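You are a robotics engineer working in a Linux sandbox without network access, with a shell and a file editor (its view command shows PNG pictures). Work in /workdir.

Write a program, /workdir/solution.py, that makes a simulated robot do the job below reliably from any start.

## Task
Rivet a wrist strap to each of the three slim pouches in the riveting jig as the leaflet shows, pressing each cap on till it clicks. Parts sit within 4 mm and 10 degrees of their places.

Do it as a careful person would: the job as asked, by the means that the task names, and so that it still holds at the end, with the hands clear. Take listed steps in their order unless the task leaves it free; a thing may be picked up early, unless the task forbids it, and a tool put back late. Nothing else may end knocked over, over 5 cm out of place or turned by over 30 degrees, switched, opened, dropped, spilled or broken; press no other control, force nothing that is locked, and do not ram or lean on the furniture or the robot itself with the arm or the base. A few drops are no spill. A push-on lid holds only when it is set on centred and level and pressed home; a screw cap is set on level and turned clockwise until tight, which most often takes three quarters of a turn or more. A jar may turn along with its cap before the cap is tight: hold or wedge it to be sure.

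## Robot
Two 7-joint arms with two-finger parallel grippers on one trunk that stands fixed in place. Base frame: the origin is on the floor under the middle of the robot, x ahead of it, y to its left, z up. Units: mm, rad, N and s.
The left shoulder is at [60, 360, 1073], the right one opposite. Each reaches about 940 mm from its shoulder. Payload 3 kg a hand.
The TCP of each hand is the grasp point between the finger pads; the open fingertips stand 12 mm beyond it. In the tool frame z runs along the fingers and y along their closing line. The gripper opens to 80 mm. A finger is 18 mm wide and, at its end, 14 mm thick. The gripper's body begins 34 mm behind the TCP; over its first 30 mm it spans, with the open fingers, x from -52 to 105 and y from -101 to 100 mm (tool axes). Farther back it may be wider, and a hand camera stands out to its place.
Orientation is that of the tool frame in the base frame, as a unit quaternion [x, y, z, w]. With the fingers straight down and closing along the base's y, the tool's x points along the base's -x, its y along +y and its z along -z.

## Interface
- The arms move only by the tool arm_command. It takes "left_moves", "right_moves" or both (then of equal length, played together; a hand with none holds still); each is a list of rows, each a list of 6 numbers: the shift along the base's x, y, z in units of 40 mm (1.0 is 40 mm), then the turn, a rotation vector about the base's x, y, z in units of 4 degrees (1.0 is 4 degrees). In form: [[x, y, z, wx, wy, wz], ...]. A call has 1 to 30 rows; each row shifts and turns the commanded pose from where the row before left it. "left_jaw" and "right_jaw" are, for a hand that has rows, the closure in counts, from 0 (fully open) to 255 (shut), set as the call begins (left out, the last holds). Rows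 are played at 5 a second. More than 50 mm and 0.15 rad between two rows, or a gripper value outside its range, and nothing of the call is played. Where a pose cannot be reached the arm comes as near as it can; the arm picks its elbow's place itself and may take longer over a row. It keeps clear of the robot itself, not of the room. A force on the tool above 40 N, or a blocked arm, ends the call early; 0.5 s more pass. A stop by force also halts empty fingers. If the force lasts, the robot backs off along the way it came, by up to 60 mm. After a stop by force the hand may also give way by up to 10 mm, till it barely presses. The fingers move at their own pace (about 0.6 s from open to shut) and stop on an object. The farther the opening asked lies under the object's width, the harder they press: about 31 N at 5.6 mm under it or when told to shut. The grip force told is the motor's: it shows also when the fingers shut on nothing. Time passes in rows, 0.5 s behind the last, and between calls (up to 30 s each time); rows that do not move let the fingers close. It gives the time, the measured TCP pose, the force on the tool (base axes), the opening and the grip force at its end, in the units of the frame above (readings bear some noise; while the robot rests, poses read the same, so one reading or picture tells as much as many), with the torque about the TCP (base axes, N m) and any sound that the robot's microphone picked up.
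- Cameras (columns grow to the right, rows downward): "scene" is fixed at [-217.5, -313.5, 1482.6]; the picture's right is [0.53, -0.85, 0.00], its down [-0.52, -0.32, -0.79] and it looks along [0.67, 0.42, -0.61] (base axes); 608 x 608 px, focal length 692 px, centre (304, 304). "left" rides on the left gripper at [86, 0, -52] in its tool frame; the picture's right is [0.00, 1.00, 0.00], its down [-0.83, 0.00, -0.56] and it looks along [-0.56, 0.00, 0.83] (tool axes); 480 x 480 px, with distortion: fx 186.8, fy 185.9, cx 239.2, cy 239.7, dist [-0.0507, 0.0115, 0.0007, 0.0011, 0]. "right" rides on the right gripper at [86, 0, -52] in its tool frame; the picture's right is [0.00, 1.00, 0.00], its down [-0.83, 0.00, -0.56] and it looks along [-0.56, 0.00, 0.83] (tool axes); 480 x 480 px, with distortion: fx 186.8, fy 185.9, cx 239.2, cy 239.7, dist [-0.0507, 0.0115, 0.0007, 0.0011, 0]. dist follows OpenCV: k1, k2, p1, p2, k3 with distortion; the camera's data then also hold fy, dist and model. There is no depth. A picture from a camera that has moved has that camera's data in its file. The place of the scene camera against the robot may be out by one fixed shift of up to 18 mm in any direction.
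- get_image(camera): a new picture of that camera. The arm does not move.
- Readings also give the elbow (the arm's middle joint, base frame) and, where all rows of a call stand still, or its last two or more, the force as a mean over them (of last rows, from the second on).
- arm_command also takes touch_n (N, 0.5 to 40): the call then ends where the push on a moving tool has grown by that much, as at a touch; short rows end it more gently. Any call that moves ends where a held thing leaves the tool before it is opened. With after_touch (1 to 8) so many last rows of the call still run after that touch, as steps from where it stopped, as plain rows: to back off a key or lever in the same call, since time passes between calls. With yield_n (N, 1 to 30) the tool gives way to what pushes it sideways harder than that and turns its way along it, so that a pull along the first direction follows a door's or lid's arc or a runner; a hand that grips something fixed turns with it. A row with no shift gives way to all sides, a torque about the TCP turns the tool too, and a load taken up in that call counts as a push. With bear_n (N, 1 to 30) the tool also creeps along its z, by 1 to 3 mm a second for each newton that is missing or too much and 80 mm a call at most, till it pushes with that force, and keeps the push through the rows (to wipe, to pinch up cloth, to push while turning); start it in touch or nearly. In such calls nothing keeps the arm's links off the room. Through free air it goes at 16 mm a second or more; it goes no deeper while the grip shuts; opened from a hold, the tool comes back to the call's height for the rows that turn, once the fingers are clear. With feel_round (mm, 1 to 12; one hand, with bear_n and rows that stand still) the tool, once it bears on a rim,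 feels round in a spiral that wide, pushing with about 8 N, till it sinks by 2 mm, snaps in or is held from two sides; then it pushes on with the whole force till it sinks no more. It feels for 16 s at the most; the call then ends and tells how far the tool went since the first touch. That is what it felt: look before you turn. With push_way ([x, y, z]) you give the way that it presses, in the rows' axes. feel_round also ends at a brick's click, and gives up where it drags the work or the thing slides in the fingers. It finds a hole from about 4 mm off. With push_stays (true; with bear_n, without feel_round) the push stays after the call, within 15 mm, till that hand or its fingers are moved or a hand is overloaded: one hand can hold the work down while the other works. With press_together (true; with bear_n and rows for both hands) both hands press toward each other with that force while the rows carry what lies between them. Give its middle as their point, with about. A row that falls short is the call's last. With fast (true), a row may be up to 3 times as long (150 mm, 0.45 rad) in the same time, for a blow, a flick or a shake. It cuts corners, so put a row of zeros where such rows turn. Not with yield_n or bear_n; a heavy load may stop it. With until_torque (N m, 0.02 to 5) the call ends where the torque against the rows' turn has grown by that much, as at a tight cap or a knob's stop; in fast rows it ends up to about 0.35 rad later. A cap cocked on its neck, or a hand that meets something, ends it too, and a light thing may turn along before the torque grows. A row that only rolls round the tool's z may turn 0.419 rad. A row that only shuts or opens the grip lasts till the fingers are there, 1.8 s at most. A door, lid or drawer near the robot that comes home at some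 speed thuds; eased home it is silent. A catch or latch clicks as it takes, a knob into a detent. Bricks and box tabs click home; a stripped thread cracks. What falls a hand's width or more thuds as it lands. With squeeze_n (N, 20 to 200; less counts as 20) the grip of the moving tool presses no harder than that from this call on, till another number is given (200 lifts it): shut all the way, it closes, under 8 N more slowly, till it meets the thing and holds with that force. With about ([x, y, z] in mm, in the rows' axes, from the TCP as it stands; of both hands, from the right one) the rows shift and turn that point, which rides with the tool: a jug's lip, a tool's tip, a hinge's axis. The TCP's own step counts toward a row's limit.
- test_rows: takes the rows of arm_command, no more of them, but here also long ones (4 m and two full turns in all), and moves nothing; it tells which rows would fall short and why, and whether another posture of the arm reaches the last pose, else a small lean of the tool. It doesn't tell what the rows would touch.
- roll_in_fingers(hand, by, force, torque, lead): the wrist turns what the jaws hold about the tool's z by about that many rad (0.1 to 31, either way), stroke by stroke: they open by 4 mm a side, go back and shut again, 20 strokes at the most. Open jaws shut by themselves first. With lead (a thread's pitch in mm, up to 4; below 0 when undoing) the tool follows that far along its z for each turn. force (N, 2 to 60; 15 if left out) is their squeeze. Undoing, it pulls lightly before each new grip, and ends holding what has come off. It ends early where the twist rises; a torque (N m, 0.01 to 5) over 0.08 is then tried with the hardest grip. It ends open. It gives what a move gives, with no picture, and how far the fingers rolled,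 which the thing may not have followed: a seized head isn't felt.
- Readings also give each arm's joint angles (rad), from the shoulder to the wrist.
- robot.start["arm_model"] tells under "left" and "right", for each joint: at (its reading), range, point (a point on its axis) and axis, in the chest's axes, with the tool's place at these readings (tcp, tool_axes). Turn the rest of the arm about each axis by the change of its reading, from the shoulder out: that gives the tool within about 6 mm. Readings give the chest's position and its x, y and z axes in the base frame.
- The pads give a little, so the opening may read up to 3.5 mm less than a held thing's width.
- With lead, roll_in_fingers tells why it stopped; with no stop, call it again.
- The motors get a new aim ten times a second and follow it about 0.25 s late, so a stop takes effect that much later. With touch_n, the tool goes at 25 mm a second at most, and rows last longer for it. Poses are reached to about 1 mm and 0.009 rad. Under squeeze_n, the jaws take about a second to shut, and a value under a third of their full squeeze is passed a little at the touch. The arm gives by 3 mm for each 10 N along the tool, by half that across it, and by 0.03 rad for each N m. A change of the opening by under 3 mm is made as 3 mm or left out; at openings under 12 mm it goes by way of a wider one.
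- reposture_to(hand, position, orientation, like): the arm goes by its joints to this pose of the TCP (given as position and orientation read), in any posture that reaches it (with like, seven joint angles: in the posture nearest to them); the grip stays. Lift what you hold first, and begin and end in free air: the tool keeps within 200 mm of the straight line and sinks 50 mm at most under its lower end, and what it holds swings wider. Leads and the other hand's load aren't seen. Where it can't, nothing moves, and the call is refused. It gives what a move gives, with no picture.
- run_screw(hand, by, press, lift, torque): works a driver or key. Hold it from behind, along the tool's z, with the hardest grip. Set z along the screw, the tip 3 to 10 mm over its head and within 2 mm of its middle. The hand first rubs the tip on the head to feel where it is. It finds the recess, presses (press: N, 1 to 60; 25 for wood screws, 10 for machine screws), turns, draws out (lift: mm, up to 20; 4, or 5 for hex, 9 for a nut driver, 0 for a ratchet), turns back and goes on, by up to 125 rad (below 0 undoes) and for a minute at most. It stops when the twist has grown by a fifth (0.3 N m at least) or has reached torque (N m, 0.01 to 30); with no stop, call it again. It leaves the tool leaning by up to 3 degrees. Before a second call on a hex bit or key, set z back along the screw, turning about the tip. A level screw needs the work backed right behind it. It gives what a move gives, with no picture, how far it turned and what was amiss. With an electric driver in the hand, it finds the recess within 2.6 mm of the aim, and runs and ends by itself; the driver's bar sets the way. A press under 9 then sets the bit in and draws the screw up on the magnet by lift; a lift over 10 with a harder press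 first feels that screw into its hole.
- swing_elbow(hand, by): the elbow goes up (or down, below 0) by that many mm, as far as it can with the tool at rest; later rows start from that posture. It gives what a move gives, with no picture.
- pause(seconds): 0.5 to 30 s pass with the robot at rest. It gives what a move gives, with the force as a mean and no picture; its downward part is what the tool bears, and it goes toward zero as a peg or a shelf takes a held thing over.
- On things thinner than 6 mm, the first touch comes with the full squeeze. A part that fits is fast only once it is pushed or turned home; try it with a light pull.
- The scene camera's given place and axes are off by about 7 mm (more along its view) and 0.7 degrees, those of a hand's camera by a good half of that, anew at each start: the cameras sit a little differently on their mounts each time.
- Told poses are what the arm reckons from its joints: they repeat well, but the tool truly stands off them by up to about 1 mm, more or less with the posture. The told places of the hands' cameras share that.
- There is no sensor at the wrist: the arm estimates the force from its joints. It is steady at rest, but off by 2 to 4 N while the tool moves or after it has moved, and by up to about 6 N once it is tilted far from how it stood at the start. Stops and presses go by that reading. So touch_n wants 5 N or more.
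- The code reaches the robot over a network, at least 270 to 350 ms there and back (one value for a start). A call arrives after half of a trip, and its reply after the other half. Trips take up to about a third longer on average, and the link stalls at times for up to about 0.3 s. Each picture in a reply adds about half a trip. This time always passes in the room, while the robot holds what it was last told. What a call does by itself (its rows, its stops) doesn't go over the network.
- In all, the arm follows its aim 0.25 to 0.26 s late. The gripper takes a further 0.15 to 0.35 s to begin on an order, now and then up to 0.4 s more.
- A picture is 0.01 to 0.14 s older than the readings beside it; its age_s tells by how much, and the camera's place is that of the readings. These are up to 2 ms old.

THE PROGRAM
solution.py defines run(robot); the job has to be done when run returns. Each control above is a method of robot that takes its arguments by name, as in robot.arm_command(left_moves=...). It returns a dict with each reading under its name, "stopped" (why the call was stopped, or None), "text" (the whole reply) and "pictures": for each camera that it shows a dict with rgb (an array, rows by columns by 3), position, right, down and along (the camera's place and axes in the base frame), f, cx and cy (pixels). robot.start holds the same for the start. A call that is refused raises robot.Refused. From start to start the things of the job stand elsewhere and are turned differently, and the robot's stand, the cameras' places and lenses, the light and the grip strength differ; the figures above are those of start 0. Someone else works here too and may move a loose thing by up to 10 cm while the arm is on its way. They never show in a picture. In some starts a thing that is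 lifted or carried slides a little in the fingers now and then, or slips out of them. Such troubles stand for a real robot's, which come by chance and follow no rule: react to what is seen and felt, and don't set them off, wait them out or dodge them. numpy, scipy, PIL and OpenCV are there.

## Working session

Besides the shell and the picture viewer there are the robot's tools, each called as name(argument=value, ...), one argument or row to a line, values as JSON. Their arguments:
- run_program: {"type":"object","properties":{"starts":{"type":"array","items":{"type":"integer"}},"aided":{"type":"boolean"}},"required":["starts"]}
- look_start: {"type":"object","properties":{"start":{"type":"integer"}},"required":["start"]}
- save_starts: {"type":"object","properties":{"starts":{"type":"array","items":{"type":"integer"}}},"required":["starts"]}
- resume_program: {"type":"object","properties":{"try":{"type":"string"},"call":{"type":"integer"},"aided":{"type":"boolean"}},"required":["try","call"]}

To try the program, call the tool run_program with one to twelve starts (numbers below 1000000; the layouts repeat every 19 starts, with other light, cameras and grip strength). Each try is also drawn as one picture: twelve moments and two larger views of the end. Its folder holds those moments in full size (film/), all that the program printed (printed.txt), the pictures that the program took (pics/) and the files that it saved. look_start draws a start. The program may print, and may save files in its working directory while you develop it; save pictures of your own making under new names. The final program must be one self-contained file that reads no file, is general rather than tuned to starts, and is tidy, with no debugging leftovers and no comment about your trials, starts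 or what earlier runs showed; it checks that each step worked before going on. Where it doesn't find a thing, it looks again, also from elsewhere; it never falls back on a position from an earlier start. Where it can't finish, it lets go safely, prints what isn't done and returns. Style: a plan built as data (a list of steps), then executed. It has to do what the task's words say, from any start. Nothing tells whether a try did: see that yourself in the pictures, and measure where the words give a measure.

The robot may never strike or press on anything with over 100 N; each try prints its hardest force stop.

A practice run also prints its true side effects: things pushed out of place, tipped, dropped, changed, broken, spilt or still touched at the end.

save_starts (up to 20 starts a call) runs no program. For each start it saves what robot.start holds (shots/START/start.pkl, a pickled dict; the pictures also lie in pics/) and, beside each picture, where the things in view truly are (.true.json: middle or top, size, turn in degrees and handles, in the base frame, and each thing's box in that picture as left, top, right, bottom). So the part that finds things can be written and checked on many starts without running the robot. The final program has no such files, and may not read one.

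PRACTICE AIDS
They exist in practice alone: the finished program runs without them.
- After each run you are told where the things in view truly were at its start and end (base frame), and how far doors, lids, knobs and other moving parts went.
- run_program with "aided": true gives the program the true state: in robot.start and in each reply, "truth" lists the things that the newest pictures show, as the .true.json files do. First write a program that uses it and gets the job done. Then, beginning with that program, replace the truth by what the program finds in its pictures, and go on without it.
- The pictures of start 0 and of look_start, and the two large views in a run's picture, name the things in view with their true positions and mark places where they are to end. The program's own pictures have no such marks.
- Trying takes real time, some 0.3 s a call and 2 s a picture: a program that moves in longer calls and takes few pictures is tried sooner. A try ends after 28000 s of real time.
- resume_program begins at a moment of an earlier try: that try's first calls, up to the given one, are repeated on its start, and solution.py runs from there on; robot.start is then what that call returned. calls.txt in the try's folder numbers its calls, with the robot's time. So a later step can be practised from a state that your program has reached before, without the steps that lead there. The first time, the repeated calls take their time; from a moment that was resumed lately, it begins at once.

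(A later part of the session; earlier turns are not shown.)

```bash
cd /workdir && wc -l src/*.py && cat src/a_geometry.py src/b_vision.py src/c_shapes.py
```

```text
   92 src/a_geometry.py
  269 src/b_vision.py
  163 src/c_shapes.py
  173 src/d_hand.py
  224 src/e_room.py
  254 src/f_finding.py
  177 src/g_grips.py
  459 src/h_job.py
   55 src/y_plan.py
 1866 total
"""Rivet a wrist strap to each of three pouches in the riveting jig.

The leaflet's order is kept: posts into the anvils, pouches over the posts,
strap tabs over the posts, caps pressed on. Every part is found and measured
by fitting its outline to the hand cameras' pictures. Lengths are in mm and
angles in degrees.
"""
import copy
import itertools
import math
from collections import Counter, namedtuple

import cv2
import numpy as np
from scipy.spatial.transform import Rotation


# ---------------------------------------------------------------- geometry

def frame(position=(0, 0, 0), axes=None):
    result = np.eye(4)
    result[:3, 3] = position
    if axes is not None:
        result[:3, :3] = axes
    return result


def turn(*vector):
    """Rotation matrix of a rotation vector."""
    return cv2.Rodrigues(np.radians(np.array(vector, float)))[0]


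def level(x, y, z, yaw=0.0):
    return frame((x, y, z), turn(0, 0, yaw))


def nudge(six):
    """Frame of a small shift and rotation vector."""
    return frame(six[:3], turn(*six[3:6]))


def inverse(f):
    return frame(-f[:3, :3].T @ f[:3, 3], f[:3, :3].T)


def apply(f, points):
    return np.asarray(points, float) @ f[:3, :3].T + f[:3, 3]


def unit(v):
    return v / np.maximum(np.linalg.norm(v, axis=-1, keepdims=True), 1e-9)


def wrap(angle):
    return (angle + 180.0) % 360.0 - 180.0


def heading(v):
    return math.degrees(math.atan2(v[1], v[0]))


def yaw_of(f):
    return heading(f[:3, 0])


def lean_of(f):
    """Angle of the frame's z axis from the vertical."""
    return math.degrees(math.acos(np.clip(f[2, 2], -1, 1)))


def apart(a, b):
    """Horizontal distance."""
    return math.hypot(a[0] - b[0], a[1] - b[1])


def span(low, high, step):
    return np.linspace(low, high, int(round((high - low) / step)) + 1)


def corners(low, high):
    return np.array(list(itertools.product(*zip(low, high))), float)


FINGERS_DOWN = np.diag([-1.0, 1.0, -1.0])


def tool_frame(pose):
    """Frame of a pose (x, y, z, yaw, tilt). At yaw 0 the camera is on the
    robot's side of the hand; a positive tilt raises the camera."""
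    return frame(pose[:3], turn(0, 0, pose[3]) @ FINGERS_DOWN @ turn(0, pose[4], 0))


# ---------------------------------------------------------------- pictures

NOMINAL_MOUNT = frame((86.3, 0, -52.0), turn(0, -34.2, 0) @ turn(0, 0, 90))
FINGERTIP = 12.0
FINGER_HULLS = (
    [(x, y, z) for y in (-0.3, 14.6) for x, z in ((9.3, 9.9), (4, 12.3), (-6, 12.3), (-9.3, 8), (-9.3, -6), (9.3, -6))],
    [(x, y, z) for x in (-10.5, 10.5) for y, z in ((7.5, -5), (17, -5), (14, -40), (34, -28))],
)
HAND_BODY = (11.0, 0.0, -34.0)
BLUR = 1.1


class View:
    """A hand camera's picture. `mount` is the camera's frame in the tool's."""

    def __init__(self, picture, mount, opening):
        u, _, vt = np.linalg.svd(np.stack([picture['right'], picture['down'], picture['along']], 1))
        self.tool = frame(picture['position'], u @ vt) @ inverse(NOMINAL_MOUNT)
        self.mount = mount
        self.opening = opening
        self.focal = np.array([picture['f'], picture.get('fy', picture['f'])], float)
        self.centre = np.array([picture['cx'], picture['cy']], float)
        self.dist = [float(d) for d in picture.get('dist', np.zeros(5))]
        self.rgb = np.asarray(picture['rgb'], np.float32)
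        self.smooth, self.blurred = (cv2.GaussianBlur(self.rgb, (0, 0), blur) for blur in (0.7, BLUR))
        self.hidden = self.gripper_mask()

    @property
    def camera(self):
        return self.tool @ self.mount

    def pixels(self, points):
        """Where points in the camera's frame show."""
        depth = np.maximum(points[..., 2], 1.0)
        x, y = np.clip(points[..., 0] / depth, -3, 3), np.clip(points[..., 1] / depth, -3, 3)
        k1, k2, p1, p2, k3 = self.dist
        r = x * x + y * y
        gain = 1 + r * (k1 + r * (k2 + r * k3))
        bent = np.stack([x * gain + 2 * p1 * x * y + p2 * (r + 2 * x * x),
                         y * gain + 2 * p2 * x * y + p1 * (r + 2 * y * y)], -1)
        return bent * self.focal + self.centre

    def project(self, points):
        return self.pixels(apply(inverse(self.camera), points))

    def cover(self, hulls):
        """Mask of the pixels that these convex things take up."""
        mask = np.zeros(self.rgb.shape[:2], np.uint8)
        for hull in hulls:
            seen = apply(inverse(self.camera), hull)
            if (np.hypot(seen[:, 0], seen[:, 1]) < 2.5 * seen[:, 2]).all():
                cv2.fillConvexPoly(mask, cv2.convexHull(np.round(self.pixels(seen) * 8).astype(np.int32)), 1, shift=3)
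        return cv2.dilate(mask, np.ones((3, 3), np.uint8))

    def gripper_mask(self):
        mask = self.cover(apply(self.tool, (np.array(hull) + (0, self.opening / 2, 0)) * (1, side, 1))
                          for hull in FINGER_HULLS for side in (1, -1))
        mask[int(self.project(apply(self.tool, HAND_BODY))[1]) - 7:] = 1
        return mask

    def without(self, solid):
        """The same view with the boxes of a solid left out of it."""
        view = copy.copy(self)
        view.hidden = self.hidden | self.cover(apply(middle, corners(-half, half)) for middle, half in solid)
        return view

    def shows(self, uv, past_gripper=True):
        rows, columns = self.hidden.shape
        inside = (uv[..., 0] > 3) & (uv[..., 0] < columns - 4) & (uv[..., 1] > 3) & (uv[..., 1] < rows - 4)
        if not past_gripper:
            return inside
        u = np.clip(np.round(uv[..., 0]), 0, columns - 1).astype(int)
        v = np.clip(np.round(uv[..., 1]), 0, rows - 1).astype(int)
        return inside & (self.hidden[v, u] == 0)


def sample(image, uv, method=cv2.INTER_LINEAR):
    uv = uv.astype(np.float32)
    return cv2.remap(image, uv[..., 0], uv[..., 1], method, borderMode=cv2.BORDER_REPLICATE)


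# ---------------------------------------------------------------- outlines
# An outline is an array with a row for each point on a thing's edges: the
# point, the edge's direction and the kind of step in colour. Seen from the
# camera, the thing lies to the left of the direction.

DARKER, ANY, BRIGHTER = -1, 0, 1


def line(a, b, kind, step=1.5):
    a, b = np.array(a, float), np.array(b, float)
    count = max(1, int(round(np.linalg.norm(b - a) / step)))
    points = a + (np.arange(count)[:, None] + 0.5) / count * (b - a)
    return np.c_[points, np.tile(unit(b - a), (count, 1)), np.full(count, kind)]


def polyline(points, z, kind, step=1.5):
    return np.vstack([line((*a, z), (*b, z), kind, step) for a, b in zip(points, points[1:])])


def circle(centre, radius, kind, count=32):
    angle = (np.arange(count) + 0.5) * 2 * np.pi / count
    out = np.c_[np.cos(angle), np.sin(angle), np.zeros(count)]
    return np.c_[np.array(centre) + radius * out, -out[:, 1], out[:, 0], out[:, 2], np.full(count, kind)]


def facing(outline, eye):
    """For level edges: the cosine between the way out of the thing and the way to the eye."""
    out = np.c_[outline[:, 4], -outline[:, 3], np.zeros(len(outline))]
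    return (out * unit(eye - outline[:, :3])).sum(1)


def mirrored(outline):
    return np.vstack([outline, outline * (1, -1, 1, -1, 1, -1, 1)])


def finger_outline(opening):
    one = np.vstack([
        line((9, 9.45, -4.5), (9, 9.45, 7.5), DARKER, 0.8),
        line((9, 14.3, -4.5), (9, 14.3, 7.0), BRIGHTER, 1.2),
        line((9, 8.0, 9.7), (9, 2.0, 9.7), DARKER, 0.6),
        line((-7, 8.0, -6.05), (7, 8.0, -6.05), DARKER, 1.2),
        line((-9, 1.2, -5.5), (-9, 7.0, -5.5), DARKER, 0.6),
    ])
    one[:, 1] += opening / 2
    return mirrored(one)


# ---------------------------------------------------------------- fitting

Sight = namedtuple('Sight', 'view shape place past_gripper', defaults=(True,))
Sight.__doc__ = """One thing in one picture. place(x) gives the thing's frame in the camera's
for the unknowns x; shape(eye) gives its outline as seen from a point in its own frame."""
Fit = namedtuple('Fit', 'x support')


def trace(view, outline, placed):
    """Pixels of the outline and their outward normals, for one frame or a stack of frames."""
    axes = np.swapaxes(placed[..., :3, :3], -1, -2)
    points = outline[:, :3] @ axes + placed[..., None, :3, 3]
    uv = view.pixels(points)
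    along = unit(view.pixels(points + 0.2 * outline[:, 3:6] @ axes) - uv)
    return uv, np.stack([-along[..., 1], along[..., 0]], -1)


def contrast(inside, outside, kind):
    """Strength of the step between two colours, against their brightness."""
    step = inside - outside
    light = step.mean(-1)
    tint = np.linalg.norm(step - light[..., None], axis=-1)
    return np.where(kind == ANY, np.hypot(light, 1.5 * tint), light * kind)


def find_edges(view, uv, normals, kind, reach):
    """For each point the offset along its normal to the best edge, and the edge's strength."""
    offsets = span(-reach - 0.75, reach + 0.75, 0.25)
    profile = sample(view.smooth, uv[:, None] + offsets[:, None] * normals[:, None], cv2.INTER_CUBIC)
    steps = contrast(profile[:, :-4], profile[:, 4:], kind[:, None])
    offsets = offsets[2:-2]
    middle = steps[:, 1:-1]
    peaks = np.where((middle >= steps[:, :-2]) & (middle >= steps[:, 2:]), middle, 0)
    best = (peaks * np.exp(-0.7 * (offsets[1:-1] / reach) ** 2)).argmax(1)
    rows = np.arange(len(uv))
    a, b, c = (steps[rows, best + k] for k in range(3))
    fine = np.clip(0.5 * (a - c) / np.minimum(a - 2 * b + c, -1e-6), -1, 1)
    strength = np.maximum(peaks[rows, best], 0) / (profile.mean((1, 2)) + 20)
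    return offsets[best + 1] + 0.25 * fine, strength


def fit(sights, start, spread, reaches=(4, 3, 2, 1.5, 1.5)):
    """Move the unknowns till the outlines lie on the pictures' edges. `spread` is how far each
    may be off its start. Also gives for each sight the share of its outline that met an edge."""
    start, spread = np.array(start, float), np.array(spread, float)
    x = start.copy()
    support = []
    for reach in reaches:
        found = []
        for sight in sights:
            placed = sight.place(x)
            outline = sight.shape(inverse(placed)[:3, 3])
            uv, normals = trace(sight.view, outline, placed)
            keep = sight.view.shows(uv, sight.past_gripper)
            if keep.sum() < 6:
                found.append(None)
                continue
            outline, uv, normals = outline[keep], uv[keep], normals[keep]
            offset, strength = find_edges(sight.view, uv, normals, outline[:, 6], reach)
            found.append((outline[:, :3], uv + offset[:, None] * normals, normals, np.clip(strength / 0.05, 0, 1) ** 2,
                          max(keep.sum(), 0.35 * len(keep))))
        live = [(sight, f) for sight, f in zip(sights, found) if f]
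        if not live:
            return Fit(x, [0.0] * len(sights))

        def misses(values):
            return [((s.view.pixels(apply(s.place(values), f[0])) - f[1]) * f[2]).sum(1) for s, f in live]

        miss = np.concatenate(misses(x))
        slope = np.stack([np.concatenate(misses(x + 0.02 * e)) - miss for e in np.eye(len(x))], 1) / 0.02
        trust = np.concatenate([f[3] for _, f in live])
        change = np.zeros(len(x))
        for scale in (reach / 2, reach / 3, reach / 4, reach / 4):
            weight = trust / (1 + ((miss + slope @ change) / scale) ** 2) / 0.5 ** 2
            change = -np.linalg.solve(slope.T @ (weight[:, None] * slope) + np.diag(spread ** -2),
                                      slope.T @ (weight * miss) + (x - start) / spread ** 2)
        x = x + change
        shares = iter(float(f[3] @ (np.abs(m) < 0.7) / f[4]) for m, (_, f) in zip(misses(x), live))
        support = [next(shares) if f else 0.0 for f in found]
    return Fit(x, support)


def scores(view, outline, placed, past_gripper=True):
    """How well the outline lies on edges, from 0 to 1, for each of a stack of frames."""
    result = []
    for first in range(0, len(placed), 2000):
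        uv, normals = trace(view, outline, placed[first:first + 2000])
        inside, outside = sample(view.blurred, uv - BLUR * normals), sample(view.blurred, uv + BLUR * normals)
        step = contrast(inside, outside, outline[:, 6]) / ((inside + outside).mean(-1) / 2 + 20)
        seen = view.shows(uv, past_gripper)
        result.append((np.tanh(step / 0.12) * seen).sum(1) / np.maximum(seen.sum(1), 0.5 * len(outline)))
    return np.concatenate(result)


def shifted(base, shifts):
    """A stack of frames: `base` moved by each shift along the outer axes."""
    stack = np.tile(base, (len(shifts), 1, 1))
    stack[:, :3, 3] += shifts
    return stack


def grid(*ranges):
    return np.array(list(itertools.product(*ranges)), float)


def locate_fingers(view):
    """The camera's frame in the tool's, from the fingers in one picture."""
    outline = finger_outline(view.opening)
    shifts = grid(span(-9.1, 9.1, 0.7), span(-9.1, 9.1, 0.7), span(-13, 19, 1.0))
    placed = shifted(inverse(NOMINAL_MOUNT), -shifts)
    shift = shifts[scores(view, outline, placed, past_gripper=False).argmax()]
    sight = Sight(view, lambda eye: outline, lambda x: inverse(NOMINAL_MOUNT @ nudge(x)), False)
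    return fit([sight], (*shift, 0, 0, 0), (3, 3, 3, 0.3, 0.3, 0.3), (2.5, 2, 1.5, 1.5))


Found = namedtuple('Found', 'frame support')
FIXED = 1e-3
FLAT = (1.5, 1.5, FIXED, FIXED, FIXED, FIXED)
FLAT_TURNING = (1.5, 1.5, FIXED, FIXED, FIXED, 3)


def best_shift(views, shape, guess, shifts):
    """The guess moved by that shift which lays its outline best on the pictures' edges."""
    stack = shifted(guess, shifts)
    total = np.mean([scores(view, shape(apply(inverse(guess), view.camera[:3, 3])), inverse(view.camera) @ stack) for view in views], 0)
    return Found(stack[total.argmax()], float(total.max()))


def locate(views, shape, guess, spread, search=0.0, reaches=(3, 2, 1.5, 1.5)):
    """A thing's frame from its outline, starting at a guess that may be `search` off sideways.
    `spread` says how freely it shifts along and turns about its own axes."""
    if search:
        steps = span(-search, search, 0.75)
        guess = best_shift(views, shape, guess, grid(steps, steps, [0])).frame
    sights = [Sight(view, shape, lambda x, seen=inverse(view.camera) @ guess: seen @ nudge(x)) for view in views]
    result = fit(sights, np.zeros(6), spread, reaches)
    return Found(guess @ nudge(result.x), float(np.mean(result.support)))


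def ranked(candidates):
    return sorted(candidates, key=lambda found: -found.support)


# ---------------------------------------------------------------- the things
# Each has its own frame, with z up from its underside. The pouch and the tab
# have their origin at the hole; x points away from the robot when they lie in
# the jig.

TABLE_ABOUT = 740.0
LOW_THINGS_TOP = 34.0
TABLE_TOP = ((-230.0, 235.0), (-490.0, 680.0))
BOARD = (95.0, 85.0, 9.0)
BOARD_ROWS, TAB_X, TAB_Z, CAP_X, CAP_Z = (50.0, 0.0, -50.0), -33.5, 21.0, 62.3, 19.0
PLATE = (105.0, 150.0, 10.0)
ANVIL_X, ANVIL_YS, ANVIL_TOP, CUP_FLOOR = -45.8, (-95.0, 0.0, 95.0), 19.6, 16.8
POST_HEAD, POST_LENGTH = 3.0, 15.0
FLAP_LOW, FLAP_TOP = 9.5, 12.5
POUCH_LOW, POUCH_HIGH = (-12.6, -16.8, 0.0), (138.2, 38.7, 22.0)
POUCH_MIDDLE = (62.8, 10.95)
TAB_THICK, TAB_RING, TAB_STUD = 3.5, -24.7, -44.2
CAP_RESTING = 28.0
CAP_PROFILE = ((6.4, 0.0), (6.4, 4.8), (5.7, 6.0), (4.2, 6.8), (2.2, 7.2), (0.5, 7.3))
HEAD_PROFILE = ((4.8, 0.0), (5.6, 0.8), (6.0, 1.8), (6.0, POST_HEAD))


def skirted(outline, eye, drop):
    """The outline of a slab: where a side faces the eye, its lower edge bounds the slab."""
    outline = outline.copy()
    outline[facing(outline, eye) > 0, 2] -= drop
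    return outline


def jig_shape(eye):
    x, y, z = PLATE
    edges = polyline([(x, y), (-x, y), (-x, -y), (x, -y)], z, ANY, 6)
    parts = [edges[facing(edges, eye) < 0.3]]
    for y in ANVIL_YS:
        parts += [circle((ANVIL_X, y, ANVIL_TOP - 0.5), 10.1, BRIGHTER, 16),
                  circle((ANVIL_X, y, ANVIL_TOP), 6.35, DARKER, 24),
                  line((-82.85, y - 10, 23.3), (-82.85, y + 10, 23.3), ANY, 2.5)]
    return np.vstack(parts)


def anvil_shape(eye):
    return np.vstack([circle((0, 0, -0.5), 10.1, BRIGHTER, 16), circle((0, 0, 0), 6.35, DARKER, 32)])


def stem_shape(eye, low=POST_HEAD + 1):
    toward = unit(np.array([eye[0], eye[1], 0.0]))
    side = 2.0 * np.array([-toward[1], toward[0], 0.0])
    top, bottom = np.array([0, 0, POST_LENGTH - 1.0]), np.array([0, 0, low])
    tip = circle((0, 0, POST_LENGTH - 0.5), 1.75, ANY, 16)
    if math.hypot(eye[0], eye[1]) < 0.3 * abs(eye[2]):
        return tip
    tip = tip[tip[:, :3] @ toward * eye[2] < 0]
    return np.vstack([line(side + bottom, side + top, ANY, 1.0), line(top - side, bottom - side, ANY, 1.0), tip])


def crosses(points, eye, radius, low, high):
    """Whether the lines from points to the eye pass through a cylinder about the z axis."""
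    path = points[:, None] + span(0.5, 20, 0.5)[:, None] * unit(eye - points)[:, None]
    return ((np.hypot(path[..., 0], path[..., 1]) < radius) & (path[..., 2] > low) & (path[..., 2] < high)).any(1)


def silhouette(profile, eye):
    """The outline of a convex turned part with this profile of radii and heights."""
    angle = np.radians(span(0, 352.5, 7.5))
    body = np.vstack([np.c_[radius * np.cos(angle), radius * np.sin(angle), np.full(len(angle), z)] for radius, z in profile])
    ahead = unit(-eye)
    right = unit(np.cross(ahead, (0.001, 0.002, 1)))
    rays = body - eye
    flat = np.c_[rays @ right, rays @ np.cross(right, ahead)] / (rays @ ahead)[:, None]
    rim = body[cv2.convexHull(flat.astype(np.float32), returnPoints=False).ravel()]
    steps = np.roll(rim, -1, 0) - rim
    return np.c_[rim + steps / 2, unit(steps), np.full(len(rim), ANY)]


def head_shape(eye):
    """A post's head: its upper edge from above, else its silhouette and the flat under it."""
    rise = unit(eye)[2]
    head = circle((0, 0, POST_HEAD), 6.0, ANY, 36) if rise > 0.45 else silhouette(HEAD_PROFILE, eye)
    if rise < -0.3:
        head = np.vstack([head, circle((0, 0, 0), HEAD_PROFILE[0][0], ANY, 24)])
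    return head[~crosses(head[:, :3], eye, 2.7, POST_HEAD, POST_LENGTH + 0.5)]


def post_shape(eye):
    stem = stem_shape(eye)
    return np.vstack([head_shape(eye), stem[~crosses(stem[:, :3], eye, 6.3, 0, POST_HEAD)]])


def board_shape(eye):
    x, y, z = BOARD
    edges = polyline([(-x, -y), (x, -y), (x, y), (-x, y), (-x, -y)], z, ANY, 5)
    return skirted(edges, eye, z)


def cap_shape(eye):
    """The dome against what lies behind it."""
    outline = silhouette(CAP_PROFILE, eye)
    return outline[outline[:, 2] > 3.0]


def dome_shape(eye):
    """The part of the cap that mirrors the ceiling; its wall mirrors the floor."""
    return silhouette(((6.15, 5.2), *CAP_PROFILE[2:]), eye)


def toppled_cap_shape(eye):
    """The whole cap, with its flat underside and the hole in it where they show."""
    outline = [silhouette(CAP_PROFILE, eye)]
    if unit(eye)[2] < -0.3:
        outline += [circle((0, 0, 0), radius, kind, 24) * (1, -1, 1, 1, -1, 1, 1) for radius, kind in ((6.3, BRIGHTER), (2.2, DARKER))]
    return np.vstack(outline)


def gripped_cap_shape(eye):
    """Over the dark tab the whole cap stands out."""
    outline = silhouette(CAP_PROFILE, eye)
    outline[:, 6] = BRIGHTER
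    return outline


def flap_shape(eye):
    (x, right, _), (_, left, _) = POUCH_LOW, POUCH_HIGH
    edges = polyline([(11, left), (x, left), (x, right), (11, right)], FLAP_TOP, DARKER, 2.5)
    stitches = [polyline([(-10.5, y + 1), (-10.5, y - 1)], FLAP_TOP, BRIGHTER, 2) for y in span(-10.6, 34.4, 5)]
    stitches += [polyline([(-9.4, y - 1), (-9.4, y + 1)], FLAP_TOP, BRIGHTER, 2) for y in span(-10.6, 34.4, 5)]
    edges = skirted(edges, eye, FLAP_TOP - FLAP_LOW)
    edges[:, 6] = ANY
    return np.vstack([edges, circle((0, 0, FLAP_TOP), 2.9, ANY, 28), *stitches])


def gripped_flap_shape(eye, opening):
    """Between the fingers the pouch is squashed to their opening."""
    outline = flap_shape(eye)
    outline[:, 1] *= min(1.0, (opening + 1.2) / (POUCH_HIGH[1] - POUCH_LOW[1]))
    return outline


def pouch_shape(eye):
    (_, right, _), (end, left, _) = POUCH_LOW, POUCH_HIGH
    sides = np.vstack([polyline([(15, right), (end - 3, right)], 11.0, DARKER, 4),
                       polyline([(end - 3, left), (15, left)], 11.0, DARKER, 4)])
    return np.vstack([flap_shape(eye), sides[np.abs(facing(sides, eye)) < 0.45]])


def tab_shape(eye):
    half = [(10.9, 0), (10.9, 5.8), (4.2, 11.2), (0, 11.5), (-5.8, 11.4), (-14.5, 5.5), (-17.5, 5.5)]
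    edges = np.vstack([polyline(half, TAB_THICK, DARKER, 1.2), polyline([(-21.05, 5), (-21.05, 0)], TAB_THICK, DARKER, 1.2),
                       polyline([(-29.2, 0), (-29.2, 3.8)], 4.7, DARKER, 1.2),
                       polyline([(-33, 4), (-39, 4)], 4.7, DARKER, 1.5),
                       polyline([(-49, 4), (-56, 4)], 4.7, DARKER, 1.5)])
    outline = [skirted(mirrored(edges), eye, TAB_THICK), circle((TAB_STUD, 0, 5.3), 3.7, BRIGHTER, 16)]
    if unit(eye)[2] > 0.9:
        outline.append(circle((0, 0, TAB_THICK), 2.45, DARKER, 20))
    return np.vstack(outline)


def lying_tab_shape(eye):
    """With the steel ring and the start of the strap, which show where the tab lies on something dark."""
    outer, inner = (circle((TAB_RING, 0, 2.2), radius, BRIGHTER, 40)[6:15] for radius in (9.2, 7.0))
    strap = polyline([(-58.5, 6.3), (-67, 6.6)], 3.0, DARKER)
    return np.vstack([tab_shape(eye), mirrored(np.vstack([outer, inner * (1, 1, 1, -1, -1, -1, 1), strap]))])
```

```bash
cd /workdir && cat src/d_hand.py src/e_room.py
```

```text
# ---------------------------------------------------------------- the hands

class Trouble(Exception):
    """A step did not go as planned and has to be tried anew."""


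OPEN = 80.0
STILL = np.zeros(6)
EASY_POSTURE = [-0.64, -0.6, 0.0, 2.8, 0.0, 0.9, -0.64]


class Hand:
    """One arm with its gripper and camera. Poses are (x, y, z, yaw, tilt). `offset` makes the two
    arms agree on places; `held` is the frame, in the tool's, of the `part` in the fingers."""

    def __init__(self, robot, name):
        self.robot, self.name = robot, name
        self.side = 1 if name == 'left' else -1
        self.shoulder = np.array([60.0, 360.0 * self.side, 1073.0])
        self.mount = NOMINAL_MOUNT
        self.offset, self.bias = np.zeros(3), np.zeros(3)
        self.part, self.grip, self.held = None, None, None
        self.reply, self.clicks = robot.start, 0
        self.angles = np.zeros(2)
        self.adopt_orientation()
        self.setback = self.told_setback(robot.start['pictures'][name])

    def told_setback(self, picture):
        """By how much the told camera is off its drawn place along its view, beyond the arm's own error."""
        along = apply(inverse(self.tool @ NOMINAL_MOUNT), picture['position'])[2]
        return along if abs(along) > 1.5 else 0.0

    def reading(self, what):
        return np.array(self.reply[f'{self.name}_{what}'], float)

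    @property
    def tool(self):
        return frame(self.reading('position') + self.bias, Rotation.from_quat(self.reading('orientation')).as_matrix())

    @property
    def pose(self):
        return np.r_[self.tool[:3, 3], self.angles]

    @property
    def opening(self):
        return float(self.reading('gripper_width'))

    @property
    def load(self):
        return placed(self.held, SOLIDS[self.part.kind]) if self.part else []

    @property
    def dropped(self):
        return self.part is not None and self.opening < max(self.grip.width - 4, self.grip.width / 2)

    @property
    def twisted(self):
        """Whether the upper arm has rolled so far that its joints may run into their ends."""
        return abs(self.reading('joint angles')[2]) > 1.3

    def untwist(self):
        here = {what: self.reading(what).tolist() for what in ('position', 'orientation')}
        self.reply = self.robot.reposture_to(hand=self.name, like=EASY_POSTURE, **here)
        self.adopt_orientation()

    def adopt_orientation(self):
        """Take the measured orientation for the commanded one, as the robot does after a stop."""
        self.aim = self.tool[:3, :3]
        yaw = heading(self.aim[:, 1]) - 90
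        upright = turn(0, 0, -yaw) @ self.aim
        self.angles = np.array([self.angles[0] + wrap(yaw - self.angles[0]), -math.degrees(math.asin(upright[0, 2]))])

    def send(self, rows, opening=None, **options):
        options[f'{self.name}_moves'] = [[float(v) for v in row] for row in rows]
        if opening is not None:
            options[f'{self.name}_jaw'] = int(round(np.clip(255 * (1 - opening / OPEN), 0, 255)))
        self.reply = self.robot.arm_command(**options)
        self.clicks += 'snap' in str(self.reply.get('heard'))
        return self.reply['stopped']

    def move(self, *poses, step=45.0, opening=None, **options):
        """Go through the poses in straight lines. Gives the reason if the robot stopped early."""
        here, axes, plan = self.pose, self.aim, []
        for pose in poses:
            change = np.array(pose, float) - here
            count = max(1, math.ceil(np.linalg.norm(change[:3]) / step), math.ceil(np.linalg.norm(change[3:]) / 7.5))
            for k in range(1, count + 1):
                between = here + change * k / count
                turned = tool_frame(between)[:3, :3]
                spin = Rotation.from_matrix(turned @ axes.T).as_rotvec(degrees=True)
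                plan.append((np.r_[change[:3] / count / 40, spin / 4], between[3:], turned))
                axes = turned
            here = here + change
        for first in range(0, len(plan), 30):
            chunk = plan[first:first + 30]
            stopped = self.send([row for row, _, _ in chunk], opening, **options)
            self.angles, self.aim = chunk[-1][1:]
            if Rotation.from_matrix(self.aim.T @ self.tool[:3, :3]).magnitude() > 0.03:
                self.adopt_orientation()
            if self.part and stopped and 'left the tool' in stopped:
                self.send([STILL] * 3)
            if self.dropped:
                raise Trouble(f'the {self.part.kind} slipped out of the fingers')
            if stopped:
                return stopped
        return None

    def go(self, *poses, **options):
        """A move through free air."""
        stopped = self.move(*poses, **options)
        if not stopped and np.linalg.norm(self.pose[:3] - poses[-1][:3]) > 3:
            stopped = self.send([STILL] * 3)
        if stopped or np.linalg.norm(self.pose[:3] - poses[-1][:3]) > 4:
            raise Trouble(f'the {self.name} arm did not arrive ({stopped or "out of reach"})')

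    def set_jaws(self, opening, rows=3):
        self.send([STILL] * rows, opening)

    def take(self, part, grip, centre):
        """Note that the fingers hold a part; in shutting they have drawn its centre between them."""
        self.part, self.held, part.state = part, inverse(self.tool) @ part.frame, 'held'
        self.grip = grip._replace(width=self.opening)
        self.held[1, 3] -= apply(self.held, centre)[1]

    def give_up(self):
        """Note that the part is no longer held, and give it."""
        part, self.part = self.part, None
        part.frame, part.state = self.tool @ self.held, 'loose'
        return part

    def let_go(self):
        """As a last resort, lower what is still held till it rests, and leave it there."""
        if self.part:
            self.give_up()
            above = self.pose
            self.move(np.r_[above[:2], TABLE_ABOUT, above[3:]], step=4, touch_n=6)
            self.set_jaws(self.grip.opening)
            self.move(raised(above, 20), step=8, touch_n=10)

    def look(self):
        picture = self.robot.get_image(camera=self.name)['pictures'][self.name]
        view = View(picture, self.mount, self.opening)
        view.tool[:3, 3] += self.offset - self.setback * np.array(picture['along'])
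        self.bias = view.tool[:3, 3] - self.reading('position')
        return view


def raised(pose, by):
    return np.array(pose, float) + (0, 0, by, 0, 0)


def pose_at(place, point, yaw, tilt=0.0):
    """The pose that brings a point of the tool's frame to a place."""
    return np.r_[place - apply(tool_frame((0, 0, 0, yaw, tilt)), point), yaw, tilt]


def camera_pose(place, yaw, tilt=0.0):
    return pose_at(place, NOMINAL_MOUNT[:3, 3], yaw, tilt)


def calibrate(hand, fingers, views, jig):
    """Fit the camera's mount and the jig's place together. The fingers tie the camera to the
    tool; the jig, seen from several sides, gives the camera's true direction."""
    first = locate_fingers(fingers[0]).x
    sights = [Sight(view, jig_shape, lambda x, view=view: inverse(view.tool @ NOMINAL_MOUNT @ nudge(x)) @ jig @ level(*x[6:]))
              for view in views]
    sights += [Sight(view, lambda eye, view=view: finger_outline(view.opening),
                     lambda x: inverse(NOMINAL_MOUNT @ nudge(x)), False) for view in fingers]
    result = fit(sights, (*first, 0, 0, 0, 0), (3, 3, 3, 1, 1, 1, 8, 8, 4, 3), (6, 4, 3, 2, 1.5, 1.5))
    hand.mount = NOMINAL_MOUNT @ nudge(result.x)
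    return Found(jig @ level(*result.x[6:]), min(result.support))


# ---------------------------------------------------------------- keeping clear
# A solid is a list of boxes; a box is the frame at its middle and its half sizes.

def box(low, high, base=np.eye(4)):
    low, high = np.array(low, float), np.array(high, float)
    return base @ frame((low + high) / 2), np.abs(high - low) / 2


def placed(base, solid):
    return [(base @ middle, half) for middle, half in solid]


def bottom(solid):
    return min(middle[2, 3] - np.abs(middle[2, :3]) @ half for middle, half in solid)


def round_box(radius, low, high):
    """An upright cylinder, as the four boxes that make up an octagon."""
    return [box((-radius, -0.415 * radius, low), (radius, 0.415 * radius, high), level(0, 0, 0, yaw)) for yaw in (0, 45, 90, 135)]


LEAFLET = frame((112, 0, 0), turn(0, 21.3, 0))
LEAFLET_HALF = 210.0
TALL_THINGS = [
    box((-1, -LEAFLET_HALF, 0), (4, LEAFLET_HALF, 320), LEAFLET),
    box((0, -120, 0), (130, 120, 320), LEAFLET),
    box((233, -2000, -500), (900, 2000, 2000)),
    box((187, -2000, -500), (900, -485, 2000)),
]
TABLE = [box((TABLE_TOP[0][0], TABLE_TOP[1][0], -50), (TABLE_TOP[0][1], TABLE_TOP[1][1], 0))]
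JIG_SOLID = [box((-PLATE[0], -PLATE[1], 0), PLATE), box((112, -LEAFLET_HALF, 0), (233, LEAFLET_HALF, 4))] + [
    part for y in ANVIL_YS for part in (
        box((ANVIL_X - 10, y - 10, 0), (ANVIL_X + 10, y + 10, ANVIL_TOP)), box((-101, y - 12, 0), (-82, y + 12, 28)),
        box((75, y - 25, 0), (81, y - 19, 28)), box((75, y + 42, 0), (81, y + 48, 28)))]
BOARD_SOLID = [box((-BOARD[0], -BOARD[1], 0), BOARD)] + [
    part for y in BOARD_ROWS for part in (
        box((CAP_X - 4, y - 4, 0), (CAP_X + 4, y + 4, CAP_Z + 3)), box((-96, y - 8, 0), (TAB_X - 3, y + 8, TAB_Z)),
        box((-6, y - 9, 0), (12, y + 9, BOARD[2] + 2)))]
SOLIDS = {
    'post': [box((-6, -6, 0), (6, 6, POST_HEAD)), box((-2, -2, 0), (2, 2, POST_LENGTH))],
    'pouch': [box((x, POUCH_LOW[1], POUCH_HIGH[2] - top), (end, POUCH_HIGH[1], top))
              for x, end, top in ((25, POUCH_HIGH[0], POUCH_HIGH[2]), (POUCH_LOW[0], 14, FLAP_TOP), (14, 25, 17))],
    'tab': [box((-14, -11, 0), (11, 11, TAB_THICK)), box((-55, -9, 0), (-14, 9, 5)), box((-100, -10, -14), (-55, 10, 5)),
            box((-125, -18, -21), (-100, 18, -10)), box((-164, -18, -21), (-125, 18, -20))],
    'cap': [box((-6.6, -6.6, 0), (6.6, 6.6, 7))],
}
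FLAT_BOXES = {'post': 0, 'pouch': 3, 'tab': 1, 'cap': 0}
HAND_SOLID = [
    box((-20, -103, -107), (20, 103, -34)), box((-32, -32, -112), (32, 32, -88)),
    box((-52, -17, -81), (-20, 17, -44)),
    box((77, -13, -83), (112, 13, -48)), box((20, -6, -101), (80, 6, -70)),
    box((-31, -93, -153), (31, -30, -110)), box((-7, 30, -128), (7, 104, -106)),
] + round_box(45, -300, -110)
SIDESTEPS = ((0, 0), (15, 0), (35, 0), (0, 25), (0, 50), (5, 75), (0, 100))
FINGER_STEPS = ((9, 0, 14.3, -6, FINGERTIP), (10.5, 7, 21, -18, -6), (10.5, 10, 30, -36, -18))
WRIST_BACK, WRIST_OFFSET, WRIST_HALF = 207.0, 88.0, (58.0, 135.0, 58.0)


def hand_solid(opening):
    return HAND_SOLID + [box((-x, side * (opening / 2 + inner), top), (x, side * (opening / 2 + outer), tip))
                         for x, inner, outer, top, tip in FINGER_STEPS for side in (1, -1)]


def wrist_frame(hand, tool):
    """Where the forearm ends; y runs along the axis of the joint there."""
    flange = apply(tool, (0, 0, -WRIST_BACK))
    axis = unit(np.cross(tool[:3, 2], (hand.shoulder - flange) * (1, 1, 0)))
    inward = np.cross(axis, tool[:3, 2])
    return frame(flange + WRIST_OFFSET * inward, np.c_[inward, axis, tool[:3, 2]])


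def reach_margin(hand, pose):
    """How much the elbow and the wrist have to spare in this pose; below zero it is out of reach."""
    arm = wrist_frame(hand, tool_frame(pose))[:3, 3] - hand.shoulder
    length, twist = np.linalg.norm(arm), (pose[3] - heading(arm)) * hand.side
    return min(length - 215, 695 - length, 3 * (twist + 200), 3 * (110 - twist))


def separation(frames, halves, solid):
    """For each of a stack of solids a lower bound on its distance from another solid."""
    others, sizes = np.array([middle for middle, _ in solid]), np.array([half for _, half in solid])
    axes = frames[:, :, None, :3, :3].swapaxes(-1, -2)
    cosines = axes @ others[:, :3, :3]
    offset = (axes @ (others[:, :3, 3] - frames[:, :, None, :3, 3])[..., None])[..., 0]
    a, b, spread = halves[:, None, :, None], sizes[:, None, :], np.abs(cosines)
    faces = np.maximum(np.abs(offset) - a[..., 0] - (spread * b).sum(-1),
                       np.abs((offset[..., None] * cosines).sum(-2)) - sizes - (spread * a).sum(-2))
    one, two = [1, 2, 0], [2, 0, 1]
    edges = (np.abs(offset[..., two, None] * cosines[..., one, :] - offset[..., one, None] * cosines[..., two, :])
             - a[..., one, :] * spread[..., two, :] - a[..., two, :] * spread[..., one, :]
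             - b[..., one] * spread[..., two] - b[..., two] * spread[..., one]) / np.sqrt(np.maximum(1 - spread ** 2, 1e-4))
    return np.maximum(faces.max(-1), np.where(spread < 0.999, edges, -np.inf).max((-1, -2))).min((1, 2))


def near(solid, point, distance):
    """The boxes of a solid that come within a horizontal distance of a point."""
    return [(middle, half) for middle, half in solid if apart(middle[:3, 3], point) - np.linalg.norm(half) < distance]


def distinct(way):
    return way[:1] + [b for a, b in zip(way, way[1:]) if np.linalg.norm(b - a) > 0.01]


class Part:
    """A loose thing as last seen. `state` is 'loose', 'held' or 'fitted'; `spent` lists the grips that
    failed. A part that cannot be taken is `doubted`: it may be something else."""

    def __init__(self, kind, place):
        self.kind, self.frame, self.state = kind, place, 'loose'
        self.spent, self.doubted = [], False

    @property
    def position(self):
        return self.frame[:3, 3]

    @property
    def solid(self):
        return placed(self.frame, SOLIDS[self.kind])


class Room:
    """What stands in the hands' way."""

    def __init__(self, jig):
        self.jig, self.board, self.parts = jig, None, []

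    @property
    def table(self):
        return self.jig[2, 3]

    def solids(self, but=None):
        """What lies on the table, each with the number of its first boxes that a part can rest on."""
        solids = [(placed(self.jig, JIG_SOLID), 1)] + ([(placed(self.board, BOARD_SOLID), 1)] if self.board is not None else [])
        return solids + [(part.solid, FLAT_BOXES[part.kind]) for part in self.parts if part is not but and part.state != 'held']

    def things(self, but=None):
        return [piece for solid, _ in self.solids(but) for piece in solid]

    def fixtures(self):
        """The small things that rise from the floor."""
        return [piece for solid, flat in self.solids() for piece in solid[flat:]]

    def floor(self, points, but=None):
        """Height of the table or of the flat thing on it under each point."""
        height = np.full(np.shape(points)[:-1], self.table)
        for middle, half in (piece for solid, flat in self.solids(but) for piece in solid[:flat]):
            over = (np.abs(apply(inverse(middle), points)[..., :2]) < half[:2]).all(-1)
            height = np.where(over, np.maximum(height, middle[2, 3] + half[2]), height)
        return height

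    def gaps(self, hand, poses, opening, load=(), but=None, only_tall=False):
        """For each pose the distance from the tall things, and from the table and what lies on it."""
        solid = hand_solid(opening) + list(load)
        tools = np.array([tool_frame(pose) for pose in poses])
        frames = tools[:, None] @ np.array([middle for middle, _ in solid])
        frames = np.concatenate([frames, [[wrist_frame(hand, tool)] for tool in tools]], 1)
        halves = np.array([half for _, half in solid] + [WRIST_HALF])
        tall = separation(frames, halves, placed(self.jig, TALL_THINGS))
        if only_tall:
            return tall
        bottoms = frames[..., 2, 3] - (np.abs(frames[..., 2, :3]) * halves).sum(-1) - self.table
        low = bottoms.min(1) - LOW_THINGS_TOP
        close = low < 10
        if close.any():
            deep = bottoms.min(0) < LOW_THINGS_TOP + 10
            places = frames[close][:, deep, :3, 3].reshape(-1, 3)
            centre = places.mean(0)
            radius = max(apart(centre, place) for place in places) + np.linalg.norm(halves[deep], axis=1).max() + 10
            low[close] = separation(frames[close][:, deep], halves[deep], placed(self.jig, TABLE) + near(self.things(but), centre, radius))
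        return tall, np.minimum(low, 10)

    def passes(self, hand, way, opening, load, but, needs):
        """Whether the hand keeps the needed gaps all along a way."""
        for a, b in zip(way, way[1:]):
            count = 2 + int(max(np.linalg.norm((b - a)[:3]) / 10, np.abs(b - a)[3:].max() / 4))
            poses = np.linspace(a, b, count)
            tall, low = self.gaps(hand, poses, opening, load, but)
            if tall.min() < needs[0] or low.min() < needs[1] or min(reach_margin(hand, pose) for pose in poses) < needs[2]:
                return False
        return True

    def needs(self, hand, poses, opening, load, but):
        """The gaps to keep near these poses: the usual ones, or less where they leave no more."""
        tall, low = self.gaps(hand, poses, opening, load, but)
        return min(20, tall.min() - 1.5), min(3.5, low.min() - 0.5), min(-10, *(reach_margin(hand, pose) - 5 for pose in poses))

    def way_out(self, hand, pose, opening, load=(), but=None):
        """Poses that lead from a pose up to the height for crossing, from where the hand can draw back."""
        tall, low, reach = self.needs(hand, [pose], opening, load, but)
        outward = math.copysign(1, pose[1] - self.jig[1, 3])
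        rise = self.table + LOW_THINGS_TOP + 6 - bottom(placed(tool_frame(pose), hand_solid(opening) + list(load)))
        rise = rise if rise > 2 else 0.0
        for squeeze, (back, aside), first in itertools.product((0, 3.5), SIDESTEPS, (rise, min(rise, 13))):
            beside = pose + (-back, aside * outward, 0, 0, 0)
            way = [pose, raised(pose, first), raised(beside, first), raised(beside, rise)]
            drawn = np.r_[min(beside[0], self.jig[0, 3] + 20), way[-1][1:]]
            if self.passes(hand, [way[-1], drawn], opening, load, but, (tall - squeeze, low, -math.inf)) \
                    and self.passes(hand, way, opening, load, but, (tall - squeeze, low, reach)):
                return distinct(way)
        return None

    def allows(self, hand, pose, opening, load=(), but=None, tall=20, low=2.5):
        """Whether the hand can get to a pose with these gaps; the one below it may be 3 mm less."""
        if reach_margin(hand, pose) < 15:
            return False
        gaps = self.gaps(hand, [pose, raised(pose, 3)], opening, load, but)
        return gaps[0].min() >= tall and gaps[1][1] >= low and self.way_out(hand, pose, opening, load, but) is not None

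    def route(self, hand, goal, opening, load=(), but=None):
        """Poses that lead from where the hand is to the goal, over the things and round the leaflet."""
        out, back = self.way_out(hand, hand.pose, opening, load, but), self.way_out(hand, goal, opening, load, but)
        if out and back:
            needs = self.needs(hand, [out[0], out[-1], back[0], back[-1]], opening, load, but)
            if apart(out[0], goal) < 40 and self.passes(hand, [out[0], goal], opening, load, but, needs):
                return [goal]
            for lift, limit in itertools.product((0, 20), (math.inf, 60, 20, -20, -60, -110)):
                ends = [np.r_[min(pose[0], self.jig[0, 3] + limit), raised(pose, lift)[1:]] for pose in (out[-1], back[-1])]
                for bend in ([], [np.r_[self.jig[0, 3] - 20, np.mean(ends, 0)[1:]]]):
                    way = [out[-1], ends[0], *bend, ends[1], back[-1]]
                    if self.passes(hand, way, opening, load, but, needs):
                        return distinct(out + way[1:-1] + back[::-1])[1:] or [goal]
        raise Trouble(f'no clear way for the {hand.name} arm')
```

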